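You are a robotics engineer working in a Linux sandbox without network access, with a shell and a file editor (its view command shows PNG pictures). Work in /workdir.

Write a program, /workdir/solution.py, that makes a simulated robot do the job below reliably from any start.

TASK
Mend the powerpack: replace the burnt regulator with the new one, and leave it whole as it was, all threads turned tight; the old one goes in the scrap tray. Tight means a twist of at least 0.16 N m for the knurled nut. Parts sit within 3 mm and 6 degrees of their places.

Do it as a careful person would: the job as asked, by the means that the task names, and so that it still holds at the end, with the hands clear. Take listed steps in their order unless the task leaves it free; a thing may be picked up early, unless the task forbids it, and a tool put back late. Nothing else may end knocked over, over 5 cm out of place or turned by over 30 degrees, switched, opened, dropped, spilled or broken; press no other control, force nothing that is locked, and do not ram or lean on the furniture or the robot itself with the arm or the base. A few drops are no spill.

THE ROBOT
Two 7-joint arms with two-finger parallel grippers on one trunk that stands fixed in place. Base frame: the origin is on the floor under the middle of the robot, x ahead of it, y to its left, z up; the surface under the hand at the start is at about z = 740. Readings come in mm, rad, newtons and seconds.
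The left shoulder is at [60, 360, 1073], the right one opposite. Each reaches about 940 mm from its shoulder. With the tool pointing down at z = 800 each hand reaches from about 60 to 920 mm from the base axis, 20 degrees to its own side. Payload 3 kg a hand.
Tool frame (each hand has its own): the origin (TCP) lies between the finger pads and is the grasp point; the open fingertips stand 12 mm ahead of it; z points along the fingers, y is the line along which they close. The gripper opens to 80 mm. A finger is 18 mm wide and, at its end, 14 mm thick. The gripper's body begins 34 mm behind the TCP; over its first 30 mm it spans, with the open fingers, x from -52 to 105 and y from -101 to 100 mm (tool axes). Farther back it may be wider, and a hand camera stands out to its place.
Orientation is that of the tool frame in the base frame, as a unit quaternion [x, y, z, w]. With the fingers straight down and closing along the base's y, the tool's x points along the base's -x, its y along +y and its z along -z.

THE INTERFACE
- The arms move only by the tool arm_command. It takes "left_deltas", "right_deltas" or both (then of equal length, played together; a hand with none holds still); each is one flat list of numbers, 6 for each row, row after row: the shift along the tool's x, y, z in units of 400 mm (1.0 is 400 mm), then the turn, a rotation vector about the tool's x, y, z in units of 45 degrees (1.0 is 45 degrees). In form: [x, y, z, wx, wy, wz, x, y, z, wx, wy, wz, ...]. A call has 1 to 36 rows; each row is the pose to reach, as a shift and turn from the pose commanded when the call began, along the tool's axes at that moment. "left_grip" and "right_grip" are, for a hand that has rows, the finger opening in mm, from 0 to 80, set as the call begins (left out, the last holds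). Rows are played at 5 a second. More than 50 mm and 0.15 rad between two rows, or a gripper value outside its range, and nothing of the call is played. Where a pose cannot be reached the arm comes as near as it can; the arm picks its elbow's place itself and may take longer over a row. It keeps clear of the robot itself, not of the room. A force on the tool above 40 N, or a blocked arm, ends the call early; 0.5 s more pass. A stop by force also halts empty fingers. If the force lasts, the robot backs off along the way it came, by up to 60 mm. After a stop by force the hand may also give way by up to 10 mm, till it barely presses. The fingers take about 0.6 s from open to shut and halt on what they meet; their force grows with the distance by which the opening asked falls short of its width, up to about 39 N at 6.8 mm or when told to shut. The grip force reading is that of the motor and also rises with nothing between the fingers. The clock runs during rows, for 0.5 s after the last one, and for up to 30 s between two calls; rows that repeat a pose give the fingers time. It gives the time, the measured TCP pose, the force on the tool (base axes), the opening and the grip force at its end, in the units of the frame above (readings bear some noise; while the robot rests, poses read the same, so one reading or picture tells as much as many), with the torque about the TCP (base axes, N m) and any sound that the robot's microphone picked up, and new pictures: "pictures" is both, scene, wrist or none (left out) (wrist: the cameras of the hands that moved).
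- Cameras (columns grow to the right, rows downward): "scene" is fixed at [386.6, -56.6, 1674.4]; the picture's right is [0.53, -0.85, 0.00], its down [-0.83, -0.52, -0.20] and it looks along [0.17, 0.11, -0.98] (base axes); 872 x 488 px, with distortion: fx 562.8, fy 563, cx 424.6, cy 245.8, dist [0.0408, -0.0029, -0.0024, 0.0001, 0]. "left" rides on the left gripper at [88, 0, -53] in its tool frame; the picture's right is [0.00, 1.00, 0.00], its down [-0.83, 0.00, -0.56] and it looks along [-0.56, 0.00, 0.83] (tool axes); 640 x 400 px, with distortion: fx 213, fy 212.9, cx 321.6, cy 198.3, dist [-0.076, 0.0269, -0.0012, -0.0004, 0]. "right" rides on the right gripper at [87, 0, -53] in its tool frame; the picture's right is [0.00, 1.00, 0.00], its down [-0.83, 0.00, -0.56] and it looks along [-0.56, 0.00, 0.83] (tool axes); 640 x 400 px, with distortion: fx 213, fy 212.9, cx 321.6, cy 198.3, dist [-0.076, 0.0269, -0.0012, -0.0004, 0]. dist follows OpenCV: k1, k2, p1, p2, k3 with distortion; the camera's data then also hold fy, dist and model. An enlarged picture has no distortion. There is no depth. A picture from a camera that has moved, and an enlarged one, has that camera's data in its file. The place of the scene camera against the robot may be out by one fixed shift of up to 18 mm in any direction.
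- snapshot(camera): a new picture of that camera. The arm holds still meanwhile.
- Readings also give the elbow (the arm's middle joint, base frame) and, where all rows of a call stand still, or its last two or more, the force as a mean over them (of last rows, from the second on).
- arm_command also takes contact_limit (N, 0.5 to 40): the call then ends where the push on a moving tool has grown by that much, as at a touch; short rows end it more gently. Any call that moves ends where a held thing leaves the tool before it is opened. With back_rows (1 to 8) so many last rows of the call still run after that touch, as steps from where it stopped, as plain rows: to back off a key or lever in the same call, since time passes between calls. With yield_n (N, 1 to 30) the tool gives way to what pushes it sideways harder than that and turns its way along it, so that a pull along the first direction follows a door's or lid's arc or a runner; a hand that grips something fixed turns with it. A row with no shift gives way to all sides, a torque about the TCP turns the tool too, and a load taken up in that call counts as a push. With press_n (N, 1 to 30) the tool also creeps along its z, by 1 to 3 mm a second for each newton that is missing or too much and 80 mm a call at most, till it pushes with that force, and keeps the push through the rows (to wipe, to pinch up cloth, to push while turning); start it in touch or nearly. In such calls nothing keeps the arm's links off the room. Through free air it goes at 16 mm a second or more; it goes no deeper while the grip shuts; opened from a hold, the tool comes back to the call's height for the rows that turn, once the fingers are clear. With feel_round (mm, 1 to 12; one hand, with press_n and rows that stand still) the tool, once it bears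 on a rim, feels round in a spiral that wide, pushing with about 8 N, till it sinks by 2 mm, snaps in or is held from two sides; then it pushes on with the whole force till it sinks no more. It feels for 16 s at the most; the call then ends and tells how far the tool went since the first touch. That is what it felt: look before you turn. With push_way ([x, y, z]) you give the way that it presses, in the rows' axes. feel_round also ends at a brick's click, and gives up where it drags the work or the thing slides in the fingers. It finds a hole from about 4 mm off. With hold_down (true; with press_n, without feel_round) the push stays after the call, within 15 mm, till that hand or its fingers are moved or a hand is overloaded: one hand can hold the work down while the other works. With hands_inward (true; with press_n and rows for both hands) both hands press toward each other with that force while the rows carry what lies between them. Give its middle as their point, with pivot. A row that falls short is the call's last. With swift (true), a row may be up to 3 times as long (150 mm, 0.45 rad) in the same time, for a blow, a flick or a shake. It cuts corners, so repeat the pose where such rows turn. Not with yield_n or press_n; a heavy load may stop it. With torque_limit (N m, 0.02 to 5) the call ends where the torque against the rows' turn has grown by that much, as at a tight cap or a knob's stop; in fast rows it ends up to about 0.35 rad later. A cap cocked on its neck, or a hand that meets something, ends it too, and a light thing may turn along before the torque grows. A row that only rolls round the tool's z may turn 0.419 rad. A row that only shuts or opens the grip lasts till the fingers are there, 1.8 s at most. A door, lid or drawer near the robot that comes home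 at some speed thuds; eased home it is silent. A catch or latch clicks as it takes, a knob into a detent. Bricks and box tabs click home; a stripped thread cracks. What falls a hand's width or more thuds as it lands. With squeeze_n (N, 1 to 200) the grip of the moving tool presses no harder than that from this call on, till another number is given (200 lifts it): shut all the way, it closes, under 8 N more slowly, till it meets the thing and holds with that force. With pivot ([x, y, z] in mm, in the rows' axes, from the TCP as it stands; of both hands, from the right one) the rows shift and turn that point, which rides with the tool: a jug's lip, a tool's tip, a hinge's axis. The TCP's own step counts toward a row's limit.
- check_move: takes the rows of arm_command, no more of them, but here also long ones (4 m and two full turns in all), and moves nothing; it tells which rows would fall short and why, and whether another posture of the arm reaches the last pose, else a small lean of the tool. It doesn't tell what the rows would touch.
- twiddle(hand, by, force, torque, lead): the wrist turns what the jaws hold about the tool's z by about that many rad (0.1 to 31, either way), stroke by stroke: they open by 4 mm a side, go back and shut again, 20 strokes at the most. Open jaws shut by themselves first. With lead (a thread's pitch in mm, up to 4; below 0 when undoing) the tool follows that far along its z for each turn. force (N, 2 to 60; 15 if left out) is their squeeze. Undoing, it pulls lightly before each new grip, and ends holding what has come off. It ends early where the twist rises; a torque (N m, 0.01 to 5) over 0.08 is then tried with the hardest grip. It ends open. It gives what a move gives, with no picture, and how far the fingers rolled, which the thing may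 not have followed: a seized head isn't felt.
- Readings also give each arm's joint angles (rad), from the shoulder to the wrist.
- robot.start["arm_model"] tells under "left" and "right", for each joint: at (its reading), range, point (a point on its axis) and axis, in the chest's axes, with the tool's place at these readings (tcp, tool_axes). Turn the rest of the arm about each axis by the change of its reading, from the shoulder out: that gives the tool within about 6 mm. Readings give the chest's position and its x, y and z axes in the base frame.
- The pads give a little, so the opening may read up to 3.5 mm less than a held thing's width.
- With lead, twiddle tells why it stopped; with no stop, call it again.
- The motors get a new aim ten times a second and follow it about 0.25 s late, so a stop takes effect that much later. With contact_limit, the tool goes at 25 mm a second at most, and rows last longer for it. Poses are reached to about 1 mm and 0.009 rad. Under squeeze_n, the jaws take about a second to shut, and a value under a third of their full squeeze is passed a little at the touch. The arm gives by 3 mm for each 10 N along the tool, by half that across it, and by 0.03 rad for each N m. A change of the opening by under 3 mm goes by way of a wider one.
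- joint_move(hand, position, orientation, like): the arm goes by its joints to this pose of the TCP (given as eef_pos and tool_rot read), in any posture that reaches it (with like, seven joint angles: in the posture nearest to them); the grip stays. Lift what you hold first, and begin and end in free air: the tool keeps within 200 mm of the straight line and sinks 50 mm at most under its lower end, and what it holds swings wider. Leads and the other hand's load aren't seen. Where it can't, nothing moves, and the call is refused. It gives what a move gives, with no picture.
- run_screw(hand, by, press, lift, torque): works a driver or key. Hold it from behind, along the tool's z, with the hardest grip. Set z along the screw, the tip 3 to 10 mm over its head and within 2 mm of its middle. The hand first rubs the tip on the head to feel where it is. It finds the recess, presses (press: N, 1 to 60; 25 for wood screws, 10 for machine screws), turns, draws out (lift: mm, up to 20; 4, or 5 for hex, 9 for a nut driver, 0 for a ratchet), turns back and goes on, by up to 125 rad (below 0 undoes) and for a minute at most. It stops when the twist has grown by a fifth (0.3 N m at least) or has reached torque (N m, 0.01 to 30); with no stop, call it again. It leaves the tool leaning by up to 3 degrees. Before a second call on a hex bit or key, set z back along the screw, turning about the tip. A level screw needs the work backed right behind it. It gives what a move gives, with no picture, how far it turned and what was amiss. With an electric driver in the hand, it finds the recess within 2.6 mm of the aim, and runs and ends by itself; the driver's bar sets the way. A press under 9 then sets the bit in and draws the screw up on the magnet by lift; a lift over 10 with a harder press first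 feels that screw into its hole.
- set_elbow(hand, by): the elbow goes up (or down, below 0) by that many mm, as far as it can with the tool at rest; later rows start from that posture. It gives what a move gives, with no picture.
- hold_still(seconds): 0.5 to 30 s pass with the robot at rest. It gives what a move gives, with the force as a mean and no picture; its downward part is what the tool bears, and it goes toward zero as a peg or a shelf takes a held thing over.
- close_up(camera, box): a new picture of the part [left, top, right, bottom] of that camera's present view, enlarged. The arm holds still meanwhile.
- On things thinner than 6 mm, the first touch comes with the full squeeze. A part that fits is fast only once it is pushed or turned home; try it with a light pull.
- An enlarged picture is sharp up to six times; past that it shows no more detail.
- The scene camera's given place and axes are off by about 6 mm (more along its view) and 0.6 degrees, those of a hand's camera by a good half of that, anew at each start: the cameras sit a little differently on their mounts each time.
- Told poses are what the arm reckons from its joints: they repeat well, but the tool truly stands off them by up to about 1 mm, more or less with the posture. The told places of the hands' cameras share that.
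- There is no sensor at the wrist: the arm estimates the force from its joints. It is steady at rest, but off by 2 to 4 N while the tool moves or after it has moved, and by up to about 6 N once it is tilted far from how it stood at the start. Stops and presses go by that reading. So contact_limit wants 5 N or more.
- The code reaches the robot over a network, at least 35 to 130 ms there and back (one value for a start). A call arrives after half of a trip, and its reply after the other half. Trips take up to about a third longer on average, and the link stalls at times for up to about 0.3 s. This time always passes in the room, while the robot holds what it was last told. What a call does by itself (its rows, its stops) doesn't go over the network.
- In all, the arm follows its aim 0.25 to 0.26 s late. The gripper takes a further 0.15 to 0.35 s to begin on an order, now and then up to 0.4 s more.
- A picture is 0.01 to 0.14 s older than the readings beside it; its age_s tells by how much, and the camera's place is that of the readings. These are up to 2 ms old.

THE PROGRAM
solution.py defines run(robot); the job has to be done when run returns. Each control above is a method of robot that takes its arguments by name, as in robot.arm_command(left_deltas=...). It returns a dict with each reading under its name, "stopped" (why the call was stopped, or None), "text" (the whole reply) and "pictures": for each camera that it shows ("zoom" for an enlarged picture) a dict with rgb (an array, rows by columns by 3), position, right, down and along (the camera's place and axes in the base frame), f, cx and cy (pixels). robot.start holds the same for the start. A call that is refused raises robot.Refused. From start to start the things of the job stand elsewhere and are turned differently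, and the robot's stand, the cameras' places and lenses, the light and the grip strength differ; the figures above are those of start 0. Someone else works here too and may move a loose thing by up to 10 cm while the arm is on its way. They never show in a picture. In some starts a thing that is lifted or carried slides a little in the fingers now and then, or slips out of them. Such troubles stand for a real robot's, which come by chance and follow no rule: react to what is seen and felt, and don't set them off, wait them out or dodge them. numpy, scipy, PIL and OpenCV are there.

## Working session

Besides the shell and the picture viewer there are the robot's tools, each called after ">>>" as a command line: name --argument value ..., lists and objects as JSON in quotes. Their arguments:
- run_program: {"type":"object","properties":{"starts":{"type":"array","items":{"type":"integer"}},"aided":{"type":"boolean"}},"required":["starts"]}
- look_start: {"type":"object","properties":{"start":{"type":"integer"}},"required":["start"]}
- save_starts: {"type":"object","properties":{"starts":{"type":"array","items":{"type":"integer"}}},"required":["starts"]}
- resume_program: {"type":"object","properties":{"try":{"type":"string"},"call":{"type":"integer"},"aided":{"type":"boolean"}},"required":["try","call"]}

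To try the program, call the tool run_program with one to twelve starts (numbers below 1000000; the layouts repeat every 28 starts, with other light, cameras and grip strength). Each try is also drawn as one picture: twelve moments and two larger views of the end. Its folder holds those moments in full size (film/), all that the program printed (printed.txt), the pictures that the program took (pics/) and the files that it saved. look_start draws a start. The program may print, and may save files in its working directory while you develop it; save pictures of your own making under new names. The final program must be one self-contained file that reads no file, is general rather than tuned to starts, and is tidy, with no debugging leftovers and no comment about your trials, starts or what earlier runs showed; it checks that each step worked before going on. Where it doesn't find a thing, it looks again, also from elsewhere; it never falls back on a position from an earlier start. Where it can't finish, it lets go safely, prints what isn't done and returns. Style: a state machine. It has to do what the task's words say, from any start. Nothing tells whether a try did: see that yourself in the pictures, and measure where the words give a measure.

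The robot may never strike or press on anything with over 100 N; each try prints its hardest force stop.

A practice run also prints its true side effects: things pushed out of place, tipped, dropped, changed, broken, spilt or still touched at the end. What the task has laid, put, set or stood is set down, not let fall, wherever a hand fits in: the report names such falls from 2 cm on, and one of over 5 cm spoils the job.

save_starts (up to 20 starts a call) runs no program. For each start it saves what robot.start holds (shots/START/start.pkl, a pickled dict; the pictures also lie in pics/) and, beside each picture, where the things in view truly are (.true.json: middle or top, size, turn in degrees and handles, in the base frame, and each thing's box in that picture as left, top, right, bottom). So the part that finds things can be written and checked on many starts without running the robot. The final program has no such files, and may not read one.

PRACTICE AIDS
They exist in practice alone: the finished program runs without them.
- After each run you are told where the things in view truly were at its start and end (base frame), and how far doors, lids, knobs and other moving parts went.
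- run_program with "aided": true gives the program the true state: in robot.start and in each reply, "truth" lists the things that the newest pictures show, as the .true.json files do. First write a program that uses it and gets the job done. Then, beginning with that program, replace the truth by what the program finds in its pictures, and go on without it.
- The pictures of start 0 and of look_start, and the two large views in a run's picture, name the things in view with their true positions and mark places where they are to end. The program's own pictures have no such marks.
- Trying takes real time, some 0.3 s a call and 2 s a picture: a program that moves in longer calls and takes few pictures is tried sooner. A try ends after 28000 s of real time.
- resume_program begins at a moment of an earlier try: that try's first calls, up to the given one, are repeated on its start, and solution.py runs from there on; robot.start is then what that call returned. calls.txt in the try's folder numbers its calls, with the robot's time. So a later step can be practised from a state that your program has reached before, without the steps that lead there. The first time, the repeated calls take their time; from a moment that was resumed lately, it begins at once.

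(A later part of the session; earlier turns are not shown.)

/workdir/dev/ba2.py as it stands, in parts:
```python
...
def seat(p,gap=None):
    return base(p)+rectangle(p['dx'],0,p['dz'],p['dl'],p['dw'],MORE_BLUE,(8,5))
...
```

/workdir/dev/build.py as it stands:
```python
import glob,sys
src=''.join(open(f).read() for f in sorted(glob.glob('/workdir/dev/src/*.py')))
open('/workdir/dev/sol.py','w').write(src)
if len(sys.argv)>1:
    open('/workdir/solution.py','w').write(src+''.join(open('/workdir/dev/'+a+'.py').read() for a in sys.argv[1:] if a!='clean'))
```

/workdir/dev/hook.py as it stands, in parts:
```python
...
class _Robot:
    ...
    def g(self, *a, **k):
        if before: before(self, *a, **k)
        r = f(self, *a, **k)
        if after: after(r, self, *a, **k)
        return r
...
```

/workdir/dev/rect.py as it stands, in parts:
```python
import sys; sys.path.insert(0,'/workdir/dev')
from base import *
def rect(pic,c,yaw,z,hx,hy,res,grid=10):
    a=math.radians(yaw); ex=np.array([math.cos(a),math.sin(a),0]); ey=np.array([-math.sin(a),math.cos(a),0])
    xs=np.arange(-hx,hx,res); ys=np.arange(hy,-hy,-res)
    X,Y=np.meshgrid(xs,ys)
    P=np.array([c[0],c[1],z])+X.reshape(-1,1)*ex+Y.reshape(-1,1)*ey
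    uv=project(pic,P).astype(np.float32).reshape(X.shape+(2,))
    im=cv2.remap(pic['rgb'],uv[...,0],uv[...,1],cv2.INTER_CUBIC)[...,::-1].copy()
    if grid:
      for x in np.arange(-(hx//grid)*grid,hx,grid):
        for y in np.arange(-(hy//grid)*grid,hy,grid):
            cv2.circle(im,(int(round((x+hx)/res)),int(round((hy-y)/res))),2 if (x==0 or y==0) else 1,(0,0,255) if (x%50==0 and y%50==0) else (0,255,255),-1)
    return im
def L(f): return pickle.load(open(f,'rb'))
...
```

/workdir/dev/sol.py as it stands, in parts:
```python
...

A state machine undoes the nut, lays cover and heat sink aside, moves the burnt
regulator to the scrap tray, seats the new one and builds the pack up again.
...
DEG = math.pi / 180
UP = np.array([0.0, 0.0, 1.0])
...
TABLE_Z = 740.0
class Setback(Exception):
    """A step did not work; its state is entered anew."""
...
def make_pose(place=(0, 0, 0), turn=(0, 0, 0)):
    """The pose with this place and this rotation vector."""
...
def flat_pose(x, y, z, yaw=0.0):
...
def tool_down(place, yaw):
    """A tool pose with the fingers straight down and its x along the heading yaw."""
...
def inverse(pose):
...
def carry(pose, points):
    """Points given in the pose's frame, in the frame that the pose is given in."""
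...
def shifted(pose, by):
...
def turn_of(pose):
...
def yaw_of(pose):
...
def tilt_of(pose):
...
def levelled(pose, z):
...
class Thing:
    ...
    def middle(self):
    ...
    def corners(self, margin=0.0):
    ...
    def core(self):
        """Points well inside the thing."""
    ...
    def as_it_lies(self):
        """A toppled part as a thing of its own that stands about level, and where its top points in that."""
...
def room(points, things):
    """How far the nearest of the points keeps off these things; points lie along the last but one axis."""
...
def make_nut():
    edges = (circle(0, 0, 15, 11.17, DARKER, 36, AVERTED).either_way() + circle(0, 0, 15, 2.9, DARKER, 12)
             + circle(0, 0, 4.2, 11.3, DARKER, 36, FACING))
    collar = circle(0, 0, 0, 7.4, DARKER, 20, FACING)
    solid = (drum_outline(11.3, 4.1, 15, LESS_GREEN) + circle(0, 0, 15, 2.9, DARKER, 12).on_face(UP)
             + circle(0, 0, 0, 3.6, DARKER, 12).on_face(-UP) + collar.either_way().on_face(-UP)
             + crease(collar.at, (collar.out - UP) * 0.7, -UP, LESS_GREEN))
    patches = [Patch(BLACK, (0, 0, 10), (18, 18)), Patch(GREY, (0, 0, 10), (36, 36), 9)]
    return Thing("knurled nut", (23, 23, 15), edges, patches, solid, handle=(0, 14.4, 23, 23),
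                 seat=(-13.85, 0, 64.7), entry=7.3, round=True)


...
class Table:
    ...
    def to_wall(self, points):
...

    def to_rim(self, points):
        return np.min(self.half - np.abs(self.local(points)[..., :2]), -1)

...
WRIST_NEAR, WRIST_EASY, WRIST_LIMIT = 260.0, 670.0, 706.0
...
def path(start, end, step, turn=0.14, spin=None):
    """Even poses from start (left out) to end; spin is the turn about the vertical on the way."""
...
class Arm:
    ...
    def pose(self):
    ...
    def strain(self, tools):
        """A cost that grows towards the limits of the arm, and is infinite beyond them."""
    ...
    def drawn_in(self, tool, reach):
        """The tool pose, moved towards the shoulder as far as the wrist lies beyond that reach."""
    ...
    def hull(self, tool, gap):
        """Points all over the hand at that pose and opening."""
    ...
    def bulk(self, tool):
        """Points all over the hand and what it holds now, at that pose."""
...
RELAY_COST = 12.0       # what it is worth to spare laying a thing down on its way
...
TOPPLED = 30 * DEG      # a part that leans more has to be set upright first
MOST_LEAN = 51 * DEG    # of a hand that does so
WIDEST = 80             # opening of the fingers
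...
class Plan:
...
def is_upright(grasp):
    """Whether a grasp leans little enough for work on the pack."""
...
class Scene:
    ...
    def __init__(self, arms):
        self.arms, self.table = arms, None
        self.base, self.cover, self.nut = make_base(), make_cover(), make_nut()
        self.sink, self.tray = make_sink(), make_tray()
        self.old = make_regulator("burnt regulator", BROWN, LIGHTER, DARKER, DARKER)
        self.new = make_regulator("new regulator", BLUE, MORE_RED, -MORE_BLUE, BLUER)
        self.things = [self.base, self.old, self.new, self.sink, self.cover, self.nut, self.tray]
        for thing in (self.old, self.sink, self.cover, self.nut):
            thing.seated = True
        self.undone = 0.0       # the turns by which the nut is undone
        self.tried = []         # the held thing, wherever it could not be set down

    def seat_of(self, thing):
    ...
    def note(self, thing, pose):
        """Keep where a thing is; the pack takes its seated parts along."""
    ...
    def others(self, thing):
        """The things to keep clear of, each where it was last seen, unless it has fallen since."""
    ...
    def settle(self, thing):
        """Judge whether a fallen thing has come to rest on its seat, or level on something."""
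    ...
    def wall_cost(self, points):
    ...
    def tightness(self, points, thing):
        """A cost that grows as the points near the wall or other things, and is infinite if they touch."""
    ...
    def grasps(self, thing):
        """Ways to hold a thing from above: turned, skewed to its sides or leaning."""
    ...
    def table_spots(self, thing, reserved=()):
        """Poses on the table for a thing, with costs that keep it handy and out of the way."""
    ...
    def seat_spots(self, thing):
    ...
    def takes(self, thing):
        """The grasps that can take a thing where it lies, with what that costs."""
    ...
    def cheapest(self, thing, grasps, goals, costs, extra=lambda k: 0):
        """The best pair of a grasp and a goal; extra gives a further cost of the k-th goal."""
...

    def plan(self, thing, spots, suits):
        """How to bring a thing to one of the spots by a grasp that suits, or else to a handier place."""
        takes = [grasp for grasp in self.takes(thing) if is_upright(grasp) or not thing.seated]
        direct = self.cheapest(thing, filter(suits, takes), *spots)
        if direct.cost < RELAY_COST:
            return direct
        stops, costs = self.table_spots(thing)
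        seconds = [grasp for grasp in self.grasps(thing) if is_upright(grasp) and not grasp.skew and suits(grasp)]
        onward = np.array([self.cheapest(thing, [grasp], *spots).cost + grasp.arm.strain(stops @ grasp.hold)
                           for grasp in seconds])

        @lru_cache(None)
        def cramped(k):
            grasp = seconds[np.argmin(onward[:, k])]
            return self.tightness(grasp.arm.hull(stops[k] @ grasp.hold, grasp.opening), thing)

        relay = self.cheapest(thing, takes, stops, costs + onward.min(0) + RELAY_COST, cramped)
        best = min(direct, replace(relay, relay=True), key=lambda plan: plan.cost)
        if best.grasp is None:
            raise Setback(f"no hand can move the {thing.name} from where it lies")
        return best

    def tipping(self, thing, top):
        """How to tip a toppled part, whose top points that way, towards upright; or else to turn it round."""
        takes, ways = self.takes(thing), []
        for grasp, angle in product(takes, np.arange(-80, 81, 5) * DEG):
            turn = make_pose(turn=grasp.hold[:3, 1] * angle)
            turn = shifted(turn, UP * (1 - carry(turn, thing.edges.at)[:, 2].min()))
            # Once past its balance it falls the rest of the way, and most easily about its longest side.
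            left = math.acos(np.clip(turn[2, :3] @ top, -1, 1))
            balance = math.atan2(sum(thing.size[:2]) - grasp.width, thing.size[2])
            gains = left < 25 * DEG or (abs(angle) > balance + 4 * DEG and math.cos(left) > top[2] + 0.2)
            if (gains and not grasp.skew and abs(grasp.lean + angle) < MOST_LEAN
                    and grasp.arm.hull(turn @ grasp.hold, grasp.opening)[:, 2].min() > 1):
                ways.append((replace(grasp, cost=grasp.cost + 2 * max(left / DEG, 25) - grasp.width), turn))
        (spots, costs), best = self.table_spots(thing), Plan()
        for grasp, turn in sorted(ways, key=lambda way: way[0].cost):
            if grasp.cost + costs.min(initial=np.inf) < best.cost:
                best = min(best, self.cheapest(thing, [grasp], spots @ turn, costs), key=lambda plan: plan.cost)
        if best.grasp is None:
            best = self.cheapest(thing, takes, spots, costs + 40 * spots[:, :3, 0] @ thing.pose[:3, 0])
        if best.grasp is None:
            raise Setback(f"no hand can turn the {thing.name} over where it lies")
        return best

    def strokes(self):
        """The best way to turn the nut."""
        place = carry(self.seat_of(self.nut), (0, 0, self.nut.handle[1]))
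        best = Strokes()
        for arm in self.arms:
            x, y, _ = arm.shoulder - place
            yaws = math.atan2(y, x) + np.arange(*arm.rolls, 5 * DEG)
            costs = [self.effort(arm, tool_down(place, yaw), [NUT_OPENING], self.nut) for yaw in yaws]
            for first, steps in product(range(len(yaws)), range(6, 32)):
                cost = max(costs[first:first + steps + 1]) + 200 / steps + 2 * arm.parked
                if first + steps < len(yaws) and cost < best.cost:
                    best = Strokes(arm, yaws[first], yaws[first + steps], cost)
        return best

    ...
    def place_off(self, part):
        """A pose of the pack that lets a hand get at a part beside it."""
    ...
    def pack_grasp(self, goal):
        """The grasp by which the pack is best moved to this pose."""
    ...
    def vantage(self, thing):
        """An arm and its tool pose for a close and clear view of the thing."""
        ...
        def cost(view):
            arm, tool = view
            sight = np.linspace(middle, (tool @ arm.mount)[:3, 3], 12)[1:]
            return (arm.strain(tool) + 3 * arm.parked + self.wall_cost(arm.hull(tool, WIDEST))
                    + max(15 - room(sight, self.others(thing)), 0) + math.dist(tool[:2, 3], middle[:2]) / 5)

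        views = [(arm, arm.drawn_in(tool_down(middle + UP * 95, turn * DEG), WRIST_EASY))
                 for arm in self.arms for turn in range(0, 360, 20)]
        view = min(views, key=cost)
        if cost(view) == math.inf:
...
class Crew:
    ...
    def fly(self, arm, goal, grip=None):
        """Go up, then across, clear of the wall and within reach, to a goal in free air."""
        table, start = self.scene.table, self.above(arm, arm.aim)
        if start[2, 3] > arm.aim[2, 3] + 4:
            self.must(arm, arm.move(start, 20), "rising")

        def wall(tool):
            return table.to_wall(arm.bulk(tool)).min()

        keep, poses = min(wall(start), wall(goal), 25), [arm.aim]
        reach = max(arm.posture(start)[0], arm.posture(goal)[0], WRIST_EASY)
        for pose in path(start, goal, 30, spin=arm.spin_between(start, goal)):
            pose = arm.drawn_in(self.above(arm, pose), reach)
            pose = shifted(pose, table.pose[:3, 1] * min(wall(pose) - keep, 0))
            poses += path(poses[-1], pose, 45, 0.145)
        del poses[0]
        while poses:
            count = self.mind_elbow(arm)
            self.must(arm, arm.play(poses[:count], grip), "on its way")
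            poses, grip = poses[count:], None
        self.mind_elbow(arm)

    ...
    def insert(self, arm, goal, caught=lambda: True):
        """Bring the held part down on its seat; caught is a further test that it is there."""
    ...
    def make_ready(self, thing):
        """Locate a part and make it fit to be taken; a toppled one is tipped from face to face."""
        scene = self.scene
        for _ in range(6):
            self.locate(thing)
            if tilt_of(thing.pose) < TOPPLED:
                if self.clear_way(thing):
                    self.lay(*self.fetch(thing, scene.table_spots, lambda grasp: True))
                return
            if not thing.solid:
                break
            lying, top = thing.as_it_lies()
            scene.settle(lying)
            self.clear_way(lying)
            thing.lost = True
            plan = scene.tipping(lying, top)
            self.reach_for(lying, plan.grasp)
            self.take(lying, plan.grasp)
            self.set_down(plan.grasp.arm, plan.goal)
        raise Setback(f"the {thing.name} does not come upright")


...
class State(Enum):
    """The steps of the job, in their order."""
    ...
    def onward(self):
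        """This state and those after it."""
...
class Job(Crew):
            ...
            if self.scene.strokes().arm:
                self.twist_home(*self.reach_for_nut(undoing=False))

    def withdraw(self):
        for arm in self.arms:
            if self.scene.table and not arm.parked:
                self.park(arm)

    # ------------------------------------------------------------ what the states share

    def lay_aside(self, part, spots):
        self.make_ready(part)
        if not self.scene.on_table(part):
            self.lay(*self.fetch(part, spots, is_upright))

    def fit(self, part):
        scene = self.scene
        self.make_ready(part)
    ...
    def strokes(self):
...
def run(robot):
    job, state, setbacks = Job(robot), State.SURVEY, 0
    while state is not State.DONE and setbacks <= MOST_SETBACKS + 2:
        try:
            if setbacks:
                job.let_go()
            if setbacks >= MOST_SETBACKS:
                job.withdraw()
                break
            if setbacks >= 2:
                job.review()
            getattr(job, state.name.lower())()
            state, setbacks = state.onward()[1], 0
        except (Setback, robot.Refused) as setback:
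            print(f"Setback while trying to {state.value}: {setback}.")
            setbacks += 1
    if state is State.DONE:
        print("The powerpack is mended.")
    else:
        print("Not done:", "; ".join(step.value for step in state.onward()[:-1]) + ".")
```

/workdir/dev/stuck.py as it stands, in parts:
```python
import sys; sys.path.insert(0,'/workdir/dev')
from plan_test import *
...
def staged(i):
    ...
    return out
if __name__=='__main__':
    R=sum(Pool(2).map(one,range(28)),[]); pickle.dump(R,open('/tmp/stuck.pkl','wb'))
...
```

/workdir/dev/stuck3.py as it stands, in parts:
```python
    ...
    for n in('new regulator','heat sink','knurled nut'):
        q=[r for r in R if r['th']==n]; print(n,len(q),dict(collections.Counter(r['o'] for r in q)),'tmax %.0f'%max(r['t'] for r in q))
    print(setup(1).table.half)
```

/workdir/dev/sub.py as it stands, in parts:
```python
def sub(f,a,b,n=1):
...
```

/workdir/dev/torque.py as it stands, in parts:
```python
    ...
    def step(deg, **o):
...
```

```bash
cd /workdir; python3 - <<'E'
import sys; sys.path.insert(0,'/workdir/dev')
from sub import *
sub('35_find.py','''    def to_rim(self, points):''','''    def off_wall(self, pose, points, keep):
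        """The pose, moved off the wall till these points, which go with it, keep that far from it."""
        return shifted(pose, self.pose[:3, 1] * min(self.to_wall(points).min() - keep, 0))

    def to_rim(self, points):''')
sub('60_crew.py','''
        def wall(tool):
            return table.to_wall(arm.bulk(tool)).min()

        keep, poses = min(wall(start), wall(goal), 25), [arm.aim]
''','''        keep, poses = min(table.to_wall(np.vstack([arm.bulk(start), arm.bulk(goal)])).min(), 25), [arm.aim]
''')
sub('60_crew.py','''            pose = shifted(pose, table.pose[:3, 1] * min(wall(pose) - keep, 0))
            poses += path(poses[-1], pose, 45, 0.145)''','''            poses += path(poses[-1], table.off_wall(pose, arm.bulk(pose), keep), 45, 0.145)''')
sub('50_plan.py','''            return (arm.strain(tool) + 3 * arm.parked + self.wall_cost(arm.hull(tool, WIDEST))
                    + max(15 - room(sight, self.others(thing)), 0) + math.dist(tool[:2, 3], middle[:2]) / 5)

        views = [(arm, arm.drawn_in(tool_down(middle + UP * 95, turn * DEG), WRIST_EASY))
                 for arm in self.arms for turn in range(0, 360, 20)]
''','''            return (arm.strain(tool) + 3 * arm.parked + max(15 - room(sight, self.others(thing)), 0)
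                    + math.dist(tool[:2, 3], middle[:2]) / 5)

        views = [(arm, self.table.off_wall(tool, arm.hull(tool, WIDEST), 18))
                 for arm in self.arms for turn in range(0, 360, 20)
                 for tool in [arm.drawn_in(tool_down(middle + UP * 95, turn * DEG), WRIST_EASY)]]
''')
E
python3 dev/build.py; sed -n '/def fly/,/def mind_elbow/p' dev/sol.py
cat > dev/chain.py <<'E'
import sys; sys.path.insert(0,'/workdir/dev')
from stuck import *
import collections
def rest(th,pose):
    """snap to the nearest face and put it on the table"""
    R=pose[:3,:3]; 
    if th.round:
        a=R[2,2]; d=np.array([0,0,np.sign(a)]) if abs(a)>0.6 else np.r_[R[2,:2],0]/np.linalg.norm(R[2,:2])
    else:
        k=np.argmax(np.abs(R[2])); d=np.eye(3)[k]*np.sign(R[2,k])
    v=R@d; ax=np.cross(v,UP); s=np.linalg.norm(ax)
    T=make_pose(turn=ax/s*math.atan2(s,v[2])) if s>1e-9 else np.eye(4)
    mid=carry(pose,th.middle); P=T@make_pose(turn=turn_of(pose)); P[:3,3]=mid-P[:3,:3]@th.middle
    return shifted(P,UP*(TABLE_Z-carry(P,th.corners() if not th.round else th.solid.at)[:,2].min()))
def clear(sc,th,log):
    cv=sc.cover
    if sc.takes(th): return False
    if cv.seated or room(carry(th.pose,th.corners()),[cv])<90:
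        log.append('cover')
        p=sc.plan(cv,sc.table_spots(cv,[replace(th,size=(190,190,60))]),is_upright); cv.seated=False; cv.pose=levelled(p.goal,TABLE_Z)
    if not sc.takes(th):
        log.append('pack'); g=sc.place_off(th); sc.pack_grasp(g); sc.note(sc.base,g)
    return True
def chain(sc,th,log):
    for _ in range(6):
        th.fallen=True; a,tool=sc.vantage(th)
        loc=carry(inverse(tool),carry(th.pose,th.middle))
        if np.hypot(*loc[:2])>70: log.append('far%d,%d'%(loc[0],loc[1]))
        if tilt_of(th.pose)<TOPPLED:
            sc.settle(th)
            if clear(sc,th,log):
                p=sc.plan(th,sc.table_spots(th),lambda g:True); th.pose=levelled(p.goal,TABLE_Z)
            na=sc.strokes().arm
            p=sc.plan(th,sc.seat_spots(th),(lambda g:g.arm is na and not g.lean) if th.round else is_upright)
            log.append('relay' if p.relay else 'direct'); return True
        lying,top=th.as_it_lies(); sc.settle(lying); clear(sc,lying,log)
        p=sc.tipping(lying,top); log.append('tip%d'%round(tilt_of(p.goal)/DEG))
        th.pose=rest(th,p.goal@inverse(lying.pose)@th.pose)
    raise Setback('does not come upright')
def cases(i,N):
    rng=np.random.default_rng(i); sc=staged(i)
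    for th in (sc.new,sc.sink,sc.nut):
        p0=th.pose; seat=sc.seat_of(th); n=0
        if th is sc.sink: sc.new.seated=True; sc.new.pose=sc.seat_of(sc.new)
        if th is sc.nut:
            for t in(sc.sink,sc.cover): t.seated=True; t.pose=sc.seat_of(t)
        while n<N:
            u=rng.choice([0,0,1,rng.random()]); at=p0[:2,3]*(1-u)+seat[:2,3]*u+rng.normal(size=2)*55
            face=[(0,0,0),(0,0,0),(math.pi/2,0,0),(math.pi/2,0,0),(0,math.pi/2,0),(math.pi,0,0),(math.pi,0,0)][rng.integers(7)]
            P=rest(th,flat_pose(*at,TABLE_Z,rng.random()*6.3)@make_pose(turn=face)); pts=carry(P,th.corners()); pts[:,2]=TABLE_Z
            if room(pts,sc.others(th))<0.5 or sc.table.to_rim(pts).min()<0 or room(carry(P,th.core()),sc.others(th))<0: continue
            n+=1; keep=[(t,t.pose,t.seated,t.fallen) for t in sc.things]; th.pose=P
            yield sc,th,n
            for t,p,s,f in keep: t.pose,t.seated,t.fallen=p,s,f
def one(a):
    i,N=a; out=[]
    for sc,th,n in cases(i,N):
        P=th.pose; log=[]; t0=time.time(); pts=carry(P,th.corners()); pts[:,2]=TABLE_Z
        r=dict(i=i,n=n,th=th.name,pose=P,tilt=round(tilt_of(P)/DEG),wall=round(sc.table.to_wall(pts).min()),near=min((round(float(room(pts,[o]))),o.name) for o in sc.others(th)),log=log,err=None)
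        try: chain(sc,th,log)
        except Setback as e: r['err']=str(e)
        r['t']=time.time()-t0; out.append(r)
    return out
if __name__=='__main__':
    R=sum(Pool(2).map(one,[(i,int(sys.argv[1])) for i in range(28)],1),[]); pickle.dump(R,open('/tmp/chain.pkl','wb'))
    for n in('new regulator','heat sink','knurled nut'):
        q=[r for r in R if r['th']==n]; print(n,len(q),'failed',sum(bool(r['err']) for r in q),'tmax %.0f'%max(r['t'] for r in q))
        for r in q:
            if r['err'] or any('far' in x for x in r['log']): print('  ',r['i'],r['n'],'tilt',r['tilt'],'wall',r['wall'],r['near'],r['log'],r['err'])
E
time timeout 570 python3 dev/chain.py 5
```

```text
    def fly(self, arm, goal, grip=None):
        """Go up, then across, clear of the wall and within reach, to a goal in free air."""
        table, start = self.scene.table, self.above(arm, arm.aim)
        if start[2, 3] > arm.aim[2, 3] + 4:
            self.must(arm, arm.move(start, 20), "rising")
        keep, poses = min(table.to_wall(np.vstack([arm.bulk(start), arm.bulk(goal)])).min(), 25), [arm.aim]
        reach = max(arm.posture(start)[0], arm.posture(goal)[0], WRIST_EASY)
        for pose in path(start, goal, 30, spin=arm.spin_between(start, goal)):
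            pose = arm.drawn_in(self.above(arm, pose), reach)
            poses += path(poses[-1], table.off_wall(pose, arm.bulk(pose), keep), 45, 0.145)
        del poses[0]
        while poses:
            count = self.mind_elbow(arm)
            self.must(arm, arm.play(poses[:count], grip), "on its way")
            poses, grip = poses[count:], None
        self.mind_elbow(arm)

    def mind_elbow(self, arm):
new regulator 140 failed 4 tmax 3
   1 5 tilt 0 wall 342 (88, 'knurled nut') [] the new regulator lies out of reach
   11 1 tilt 90 wall 158 (9, 'scrap tray') ['far-88,-6', 'tip0', 'tip70', 'relay'] None
   11 5 tilt 0 wall 116 (36, 'scrap tray') ['far-95,6', 'relay'] None
   22 3 tilt 180 wall 46 (62, 'powerpack base') ['tip70', 'tip35', 'far-75,5', 'tip30', 'tip30', 'tip30', 'tip30'] does not come upright
   23 4 tilt 180 wall 189 (14, 'powerpack base') ['tip0', 'tip80', 'tip35', 'tip40', 'tip40', 'tip40'] does not come upright
   24 1 tilt 180 wall 4 (8, 'powerpack base') ['pack'] no hand can move the pack from where it stands
   26 1 tilt 0 wall 181 (22, 'powerpack base') ['far-73,-19', 'pack', 'direct'] None
heat sink 140 failed 1 tmax 3
   0 1 tilt 90 wall 163 (1, 'knurled nut') ['tip45', 'far-74,6', 'relay'] None
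   9 5 tilt 90 wall 14 (142, 'scrap tray') ['pack'] no room can be made round the heat sink
knurled nut 140 failed 4 tmax 3
   4 5 tilt 90 wall 221 (1, 'scrap tray') ['cover', 'pack'] no room can be made round the knurled nut
   15 1 tilt 90 wall 122 (30, 'scrap tray') ['far-79,-3', 'tip0', 'tip60', 'direct'] None
   15 2 tilt 90 wall 186 (2, 'cover') ['cover'] no hand can move the cover from where it lies
   23 5 tilt 0 wall 55 (94, 'scrap tray') ['far-37,69', 'cover', 'pack'] no room can be made round the knurled nut
   24 5 tilt 90 wall 91 (8, 'cover') ['cover', 'pack'] no hand can move the pack from where it stands
real	2m50.678s
user	5m35.312s
sys	0m1.756s
```

```bash
cd /workdir; python3 - <<'E'
s=open('dev/chain.py').read()
s=s.replace("k=np.argmax(np.abs(R[2]));","k=np.argmax(np.abs(R[2])/np.array(th.size));")
s=s.replace("if r['err'] or any('far' in x for x in r['log']):","if r['err']:")
open('dev/chain.py','w').write(s)
E
time timeout 575 python3 dev/chain.py 14
```

```text
new regulator 392 failed 3 tmax 3
   1 5 tilt 0 wall 342 (88, 'knurled nut') [] the new regulator lies out of reach
   11 11 tilt 180 wall 109 (34, 'scrap tray') ['far-103,6', 'pack'] no room can be made round the new regulator
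   24 1 tilt 180 wall 4 (8, 'powerpack base') ['pack'] no hand can move the pack from where it stands
heat sink 392 failed 3 tmax 2
   4 12 tilt 180 wall 202 (7, 'powerpack base') ['pack'] no hand can move the pack from where it stands
   24 12 tilt 90 wall 14 (24, 'powerpack base') ['pack'] no room can be made round the heat sink
   27 8 tilt 90 wall 24 (9, 'powerpack base') ['cover', 'pack'] no room can be made round the heat sink
knurled nut 392 failed 10 tmax 4
   1 13 tilt 180 wall 31 (33, 'cover') ['cover', 'pack'] no room can be made round the knurled nut
   4 7 tilt 90 wall 68 (4, 'cover') ['cover', 'pack'] no room can be made round the knurled nut
   9 7 tilt 180 wall 249 (26, 'cover') ['tip0', 'tip0', 'tip0', 'tip0', 'tip0', 'tip0'] does not come upright
   9 8 tilt 180 wall 226 (3, 'cover') ['tip0', 'tip0', 'tip0', 'tip0', 'tip0', 'tip0'] does not come upright
   12 5 tilt 180 wall 105 (10, 'cover') ['cover', 'pack'] no hand can move the pack from where it stands
   12 9 tilt 90 wall 121 (10, 'cover') ['far6,69', 'cover', 'pack'] no room can be made round the knurled nut
   13 5 tilt 90 wall 9 (46, 'cover') ['cover', 'pack'] no room can be made round the knurled nut
   20 13 tilt 180 wall 53 (20, 'cover') ['cover', 'pack'] no hand can move the pack from where it stands
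   26 6 tilt 90 wall 248 (2, 'scrap tray') ['cover', 'pack'] no room can be made round the knurled nut
   27 5 tilt 180 wall 54 (5, 'cover') ['far86,-30', 'cover', 'pack'] no room can be made round the knurled nut
real	6m54.438s
user	13m36.925s
sys	0m2.410s
```

```bash
cd /workdir; cat > /tmp/d.py <<'E'
import sys; sys.path.insert(0,'/workdir/dev')
from chain import *
for sc,th,n in cases(9,14):
    if th is sc.nut and n==7:
        for k in range(3):
            lying,top=th.as_it_lies(); sc.settle(lying); print(lying.size,lying.round,lying.handle,top,lying.pose[:3,3],tilt_of(th.pose)/DEG)
            T=sc.takes(lying); print(len(T),collections.Counter((g.arm.hand,round(g.lean/DEG)) for g in T))
            p=sc.tipping(lying,top); print(p.cost,tilt_of(p.goal)/DEG)
            th.pose=rest(th,p.goal@inverse(lying.pose)@th.pose)
        break
E
python3 /tmp/d.py
```

```text
(np.float64(22.466019087539124), np.float64(22.466019087539124), np.float64(15.000000000000004)) True (0, np.float64(14.400000000000002), np.float64(22.466019087539124), np.float64(22.466019087539124)) [ 0.0000000e+00 -1.2246468e-16 -1.0000000e+00] [ 532.56074735 -387.54460404  740.        ] 180.0
7 Counter({('right', 20): 3, ('right', 30): 3, ('right', 10): 1})
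-26.43839174779506 0.0
(np.float64(22.575610146584513), np.float64(22.575610146584516), np.float64(15.000000000000004)) True (0, np.float64(14.400000000000002), np.float64(22.575610146584513), np.float64(22.575610146584516)) [ 0.0000000e+00 -1.2246468e-16 -1.0000000e+00] [ 608.02829443 -382.7140411   740.        ] 180.0
15 Counter({('right', 0): 4, ('right', 20): 4, ('right', 30): 4, ('right', 10): 3})
-38.08028905443788 0.0
(np.float64(22.491998950127783), np.float64(22.491998950127787), np.float64(15.000000000000004)) True (0, np.float64(14.400000000000002), np.float64(22.491998950127783), np.float64(22.491998950127787)) [ 0.0000000e+00 -1.2246468e-16 -1.0000000e+00] [ 608.02829443 -382.7140411   740.        ] 180.0
15 Counter({('right', 0): 4, ('right', 20): 4, ('right', 30): 4, ('right', 10): 3})
-38.08053699575415 0.0
```

```bash
cd /workdir; cat > /tmp/d.py <<'E'
import sys; sys.path.insert(0,'/workdir/dev')
from chain import *
for sc,th,n in cases(9,14):
    if th is sc.nut and n==7:
        print([(t.name,t.pose[:2,3].round()) for t in sc.things], sc.table.pose[:2,3], yaw_of(sc.table.pose)/DEG, sc.table.half)
        for k in range(2):
            lying,top=th.as_it_lies(); sc.settle(lying)
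            print('wall',sc.table.to_wall(lying.pose[:3,3]),[(o.name,float(room(lying.pose[None,:3,3],[o]).round())) for o in sc.others(lying)])
            G=[g for g in sc.grasps(lying) if g.arm.hand=='right']
            for lean in (0,-20,20):
                print(lean,[('%d:%.0f/%.0f'%(yaw_of(g.hold)/DEG,g.arm.strain(g.tool(lying.pose)),sc.tightness(g.arm.hull(g.tool(lying.pose),32),lying))) for g in G if round(g.lean/DEG)==lean])
            p=sc.tipping(lying,top); print(p.cost,tilt_of(p.goal)/DEG)
            th.pose=rest(th,p.goal@inverse(lying.pose)@th.pose)
        break
E
python3 /tmp/d.py
```

```text
[('powerpack base', array([ 483., -459.])), ('new regulator', array([ 449., -429.])), ('heat sink', array([ 449., -429.])), ('cover', array([ 483., -459.])), ('knurled nut', array([ 533., -388.])), ('scrap tray', array([ 745., -420.]))] [ 550.0045458  -442.69107499] 179.97731739026008 [314. 204.]
wall 261.1395608725373 [('powerpack base', 42.0), ('new regulator', 69.0), ('heat sink', 67.0), ('cover', 42.0), ('scrap tray', 147.0)]
0 ['0:0/inf', '45:0/inf', '90:0/inf', '135:1/inf', '180:1/inf', '-135:4/inf', '-90:inf/inf', '-45:1/inf']
-20 ['0:18/inf', '14:24/inf', '75:18/inf', '90:10/inf', '105:4/inf', '165:1/inf', '180:1/inf', '-165:1/inf', '-105:inf/1', '-90:inf/0', '-75:inf/1', '-14:10/inf']
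20 ['0:0/inf', '14:0/inf', '75:0/1', '90:0/0', '105:0/1', '165:11/inf', '180:18/inf', '-165:25/inf', '-105:inf/inf', '-90:inf/inf', '-75:7/inf', '-14:0/inf']
-26.43839174779506 0.0
wall 266.00000000000006 [('powerpack base', 96.0), ('new regulator', 123.0), ('heat sink', 121.0), ('cover', 96.0), ('scrap tray', 72.0)]
0 ['0:0/inf', '14:0/inf', '45:0/0', '75:0/inf', '90:0/inf', '105:0/inf', '135:1/0', '165:1/inf', '180:1/inf', '-165:1/inf', '-135:4/0', '-105:inf/0', '-90:inf/0', '-75:inf/0', '-45:1/0', '-14:0/inf']
-20 ['0:7/inf', '14:11/inf', '75:8/inf', '90:3/inf', '105:1/inf', '165:1/inf', '180:1/inf', '-165:1/inf', '-105:inf/0', '-90:inf/0', '-75:inf/0', '-14:3/inf']
20 ['0:0/inf', '14:0/inf', '75:0/0', '90:0/0', '105:0/0', '165:3/inf', '180:8/inf', '-165:12/inf', '-105:inf/0', '-90:inf/0', '-75:4/0', '-14:0/inf']
-38.08028905443788 0.0
```

```bash
cd /workdir; python3 - <<'E'
import sys; sys.path.insert(0,'/workdir/dev')
from sub import *
sub('50_plan.py','''        """How to tip a toppled part, whose top points that way, towards upright; or else to turn it round."""''',
'''        """How to tip a toppled part, whose top points that way, towards upright; or else to lay it anew."""''')
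sub('50_plan.py','''            best = self.cheapest(thing, takes, spots, costs + 40 * spots[:, :3, 0] @ thing.pose[:3, 0])
''','''            # Turned round and with more room about it, it offers other grasps.
            costs += 40 * spots[:, :3, 0] @ thing.pose[:3, 0]
            costs -= np.minimum(room(spots[:, None, :3, 3], self.others(thing)), 150) / 3
            best = self.cheapest(thing, takes, spots, costs)
''')
sub('70_job.py','''    # ------------------------------------------------------------ what the states share
''','''    def left_to_do(self, state):
        """The steps from this one on, less those that are not needed."""
        needless = {State.PUT_BACK: self.home is None, State.WITHDRAW: all(arm.parked for arm in self.arms)}
        return [step.value for step in state.onward()[:-1] if not needless.get(step)]

    # ------------------------------------------------------------ what the states share
''')
sub('70_job.py','''        print("Not done:", "; ".join(step.value for step in state.onward()[:-1]) + ".")''','''        print("Not done:", "; ".join(job.left_to_do(state)) + ".")''')
E
python3 dev/build.py; awk 'length>118' dev/sol.py; time timeout 575 python3 dev/chain.py 14
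```

```text
new regulator 392 failed 4 tmax 3
   1 5 tilt 0 wall 342 (88, 'knurled nut') [] the new regulator lies out of reach
   7 13 tilt 180 wall 75 (10, 'powerpack base') ['tip0', 'tip0', 'tip0', 'tip0', 'tip0', 'tip0'] does not come upright
   11 11 tilt 180 wall 109 (34, 'scrap tray') ['far-103,6', 'pack'] no room can be made round the new regulator
   24 1 tilt 180 wall 4 (8, 'powerpack base') ['pack'] no hand can move the pack from where it stands
heat sink 392 failed 3 tmax 2
   4 12 tilt 180 wall 202 (7, 'powerpack base') ['pack'] no hand can move the pack from where it stands
   24 12 tilt 90 wall 14 (24, 'powerpack base') ['pack'] no room can be made round the heat sink
   27 8 tilt 90 wall 24 (9, 'powerpack base') ['cover', 'pack'] no room can be made round the heat sink
knurled nut 392 failed 8 tmax 4
   1 13 tilt 180 wall 31 (33, 'cover') ['cover', 'pack'] no room can be made round the knurled nut
   4 7 tilt 90 wall 68 (4, 'cover') ['cover', 'pack'] no room can be made round the knurled nut
   12 5 tilt 180 wall 105 (10, 'cover') ['cover', 'pack'] no hand can move the pack from where it stands
   12 9 tilt 90 wall 121 (10, 'cover') ['far6,69', 'cover', 'pack'] no room can be made round the knurled nut
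   13 5 tilt 90 wall 9 (46, 'cover') ['cover', 'pack'] no room can be made round the knurled nut
   20 13 tilt 180 wall 53 (20, 'cover') ['cover', 'pack'] no hand can move the pack from where it stands
   26 6 tilt 90 wall 248 (2, 'scrap tray') ['cover', 'pack'] no room can be made round the knurled nut
   27 5 tilt 180 wall 54 (5, 'cover') ['far86,-30', 'cover', 'pack'] no room can be made round the knurled nut
real	7m44.550s
user	15m13.247s
sys	0m2.498s
```

```bash
cd /workdir; python3 - <<'E'
import sys; sys.path.insert(0,'/workdir/dev')
from sub import *
s=open('dev/src/50_plan.py').read()
a=s.index('    def plan(self, thing, spots, suits):'); b=s.index('    def strokes(self):')
new='''    def relay(self, thing, takes, seconds):
        """How to lay a thing down where one of the second grasps can take it up again."""
        stops, costs = self.table_spots(thing)
        onward = np.array([grasp.cost + grasp.arm.strain(stops @ grasp.hold) for grasp in seconds])

        @lru_cache(None)
        def cramped(k):
            grasp = seconds[np.argmin(onward[:, k])]
            return self.tightness(grasp.arm.hull(stops[k] @ grasp.hold, grasp.opening), thing)

        costs += onward.min(0, initial=np.inf) + RELAY_COST
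        return replace(self.cheapest(thing, takes, stops, costs, cramped), relay=True)

    def plan(self, thing, spots, suits):
        """How to bring a thing to one of the spots by a grasp that suits, or else to a handier place."""
        takes = [grasp for grasp in self.takes(thing) if is_upright(grasp) or not thing.seated]
        best = self.cheapest(thing, filter(suits, takes), *spots)
        if best.cost >= RELAY_COST:
            seconds = [replace(grasp, cost=self.cheapest(thing, [grasp], *spots).cost)
                       for grasp in self.grasps(thing) if is_upright(grasp) and not grasp.skew and suits(grasp)]
            best = min(best, self.relay(thing, takes, seconds), key=lambda plan: plan.cost)
        if best.grasp is None:
            raise Setback(f"no hand can move the {thing.name} from where it lies")
        return best

    @staticmethod
    def tips(thing, top, grasps):
        """Grasps, each with a turn, that tip a toppled part whose top points that way towards upright."""
        ways = []
        for grasp, angle in product((grasp for grasp in grasps if not grasp.skew), np.arange(-80, 81, 5) * DEG):
            turn = make_pose(turn=grasp.hold[:3, 1] * angle)
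            turn = shifted(turn, UP * (1 - carry(turn, thing.edges.at)[:, 2].min()))
            # Once past its balance it falls the rest of the way, and most easily about its longest side.
            left = math.acos(np.clip(turn[2, :3] @ top, -1, 1))
            balance = math.atan2(sum(thing.size[:2]) - grasp.width, thing.size[2])
            gains = left < 25 * DEG or (abs(angle) > balance + 4 * DEG and math.cos(left) > top[2] + 0.2)
            if gains and abs(grasp.lean + angle) < MOST_LEAN and all(
                    grasp.arm.hull(tool, grasp.opening)[:, 2].min() > 0 for tool in (grasp.hold, turn @ grasp.hold)):
                ways.append((replace(grasp, cost=grasp.cost + 2 * max(left / DEG, 25) - grasp.width), turn))
        return sorted(ways, key=lambda way: way[0].cost)

    def tipping(self, thing, top):
        """How to tip a toppled part towards upright, or else to lay it where that can be done."""
        takes, (spots, costs), best = self.takes(thing), self.table_spots(thing), Plan()
        for grasp, turn in self.tips(thing, top, takes):
            if grasp.cost + costs.min(initial=np.inf) < best.cost:
                best = min(best, self.cheapest(thing, [grasp], spots @ turn, costs), key=lambda plan: plan.cost)
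        if best.grasp is None:
            best = self.relay(thing, takes, [grasp for grasp, _ in self.tips(thing, top, self.grasps(thing))])
        if best.grasp is None:
            raise Setback(f"no hand can turn the {thing.name} over where it lies")
        return best

'''
new=new.replace('''            if gains and abs(grasp.lean + angle) < MOST_LEAN and all(
                    grasp.arm.hull(tool, grasp.opening)[:, 2].min() > 0 for tool in (grasp.hold, turn @ grasp.hold)):
''','''            hand = grasp.arm.hull(grasp.hold, grasp.opening)
            if (gains and abs(grasp.lean + angle) < MOST_LEAN
                    and hand[:, 2].min() > 0 and carry(turn, hand)[:, 2].min() > 1):
''')
open('dev/src/50_plan.py','w').write(s[:a]+new+s[b:])
E
python3 dev/build.py; awk 'length>118' dev/sol.py; (timeout 900 python3 dev/chain.py 14 > /tmp/chain.txt 2>&1; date >> /tmp/chain.txt) & sleep 570; cat /tmp/chain.txt
```

```text
new regulator 392 failed 3 tmax 3
   1 5 tilt 0 wall 342 (88, 'knurled nut') [] the new regulator lies out of reach
   11 11 tilt 180 wall 109 (34, 'scrap tray') ['far-103,6', 'pack'] no room can be made round the new regulator
   24 1 tilt 180 wall 4 (8, 'powerpack base') ['pack'] no hand can move the pack from where it stands
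heat sink 392 failed 3 tmax 2
   4 12 tilt 180 wall 202 (7, 'powerpack base') ['pack'] no hand can move the pack from where it stands
   24 12 tilt 90 wall 14 (24, 'powerpack base') ['pack'] no room can be made round the heat sink
   27 8 tilt 90 wall 24 (9, 'powerpack base') ['cover', 'pack'] no room can be made round the heat sink
knurled nut 392 failed 8 tmax 4
   1 13 tilt 180 wall 31 (33, 'cover') ['cover', 'pack'] no room can be made round the knurled nut
   4 7 tilt 90 wall 68 (4, 'cover') ['cover', 'pack'] no room can be made round the knurled nut
   12 5 tilt 180 wall 105 (10, 'cover') ['cover', 'pack'] no hand can move the pack from where it stands
   12 9 tilt 90 wall 121 (10, 'cover') ['far6,69', 'cover', 'pack'] no room can be made round the knurled nut
   13 5 tilt 90 wall 9 (46, 'cover') ['cover', 'pack'] no room can be made round the knurled nut
   20 13 tilt 180 wall 53 (20, 'cover') ['cover', 'pack'] no hand can move the pack from where it stands
   26 6 tilt 90 wall 248 (2, 'scrap tray') ['cover', 'pack'] no room can be made round the knurled nut
   27 5 tilt 180 wall 54 (5, 'cover') ['far86,-30', 'cover', 'pack'] no room can be made round the knurled nut
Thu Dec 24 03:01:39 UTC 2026
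```

```bash
cd /workdir; timeout 400 python3 dev/plan_test.py > /tmp/pt_new.txt 2>&1; grep -c FAIL /tmp/pt_new.txt; grep -c "~" /tmp/pt_new.txt; head -c 900 /tmp/pt_new.txt; python3 dev/build.py hook
```

```text
0
7
0 h20 nut r 80 | knur r165:9 | cove r0:3 | heat l0:6 | burn l0:0 | new l180:1 | heat l0:0 | cove l0:0 | knur r165:8 1s
1 h11 nut l 115 | knur l0:2 | cove l0:3 | heat l0:7 | burn l0:1 | new l0:1 | heat l0:1 | cove l0:0 | knur l0:0 1s
2 h9 nut r 155 | knur r0:3 | cove r0:3 | heat r0:7 | burn l0t24:9 | new l180:1 | heat r0:4 | cove r0:1 | knur r-15:0 1s
3 h9 nut r 155 | knur r0:3 | cove r0:3 | heat r0:6 | burn r0:0 | new r0p10:4 | heat r0:0 | cove r0:1 | knur r-15:0 1s
4 shift 28 0(r0:0) inf>9 nut l 155 | knur l180:2 | cove l180:8 | heat l180:3 | burn l180:2 | new ~l0:14 l180:3 | heat l180:1 | cove l180:3 | knur l180:0 4s
5 h9 nut r 155 | knur r0:2 | cove r0:8 | heat r0:2 | burn l0t24:11 | new r0:4 | heat r0:0 | cove r0:0 | knur r0:0 1s
6 h9 nut l 155 | knur l180:3 | cove l180:9 | heat r0:5 | burn l180t24:9 | new r0s15p-10:24[w9] | heat r0:0 | cove r0:1 | knur l-165:3 1s
7 h9 nut l 155 | kn
```

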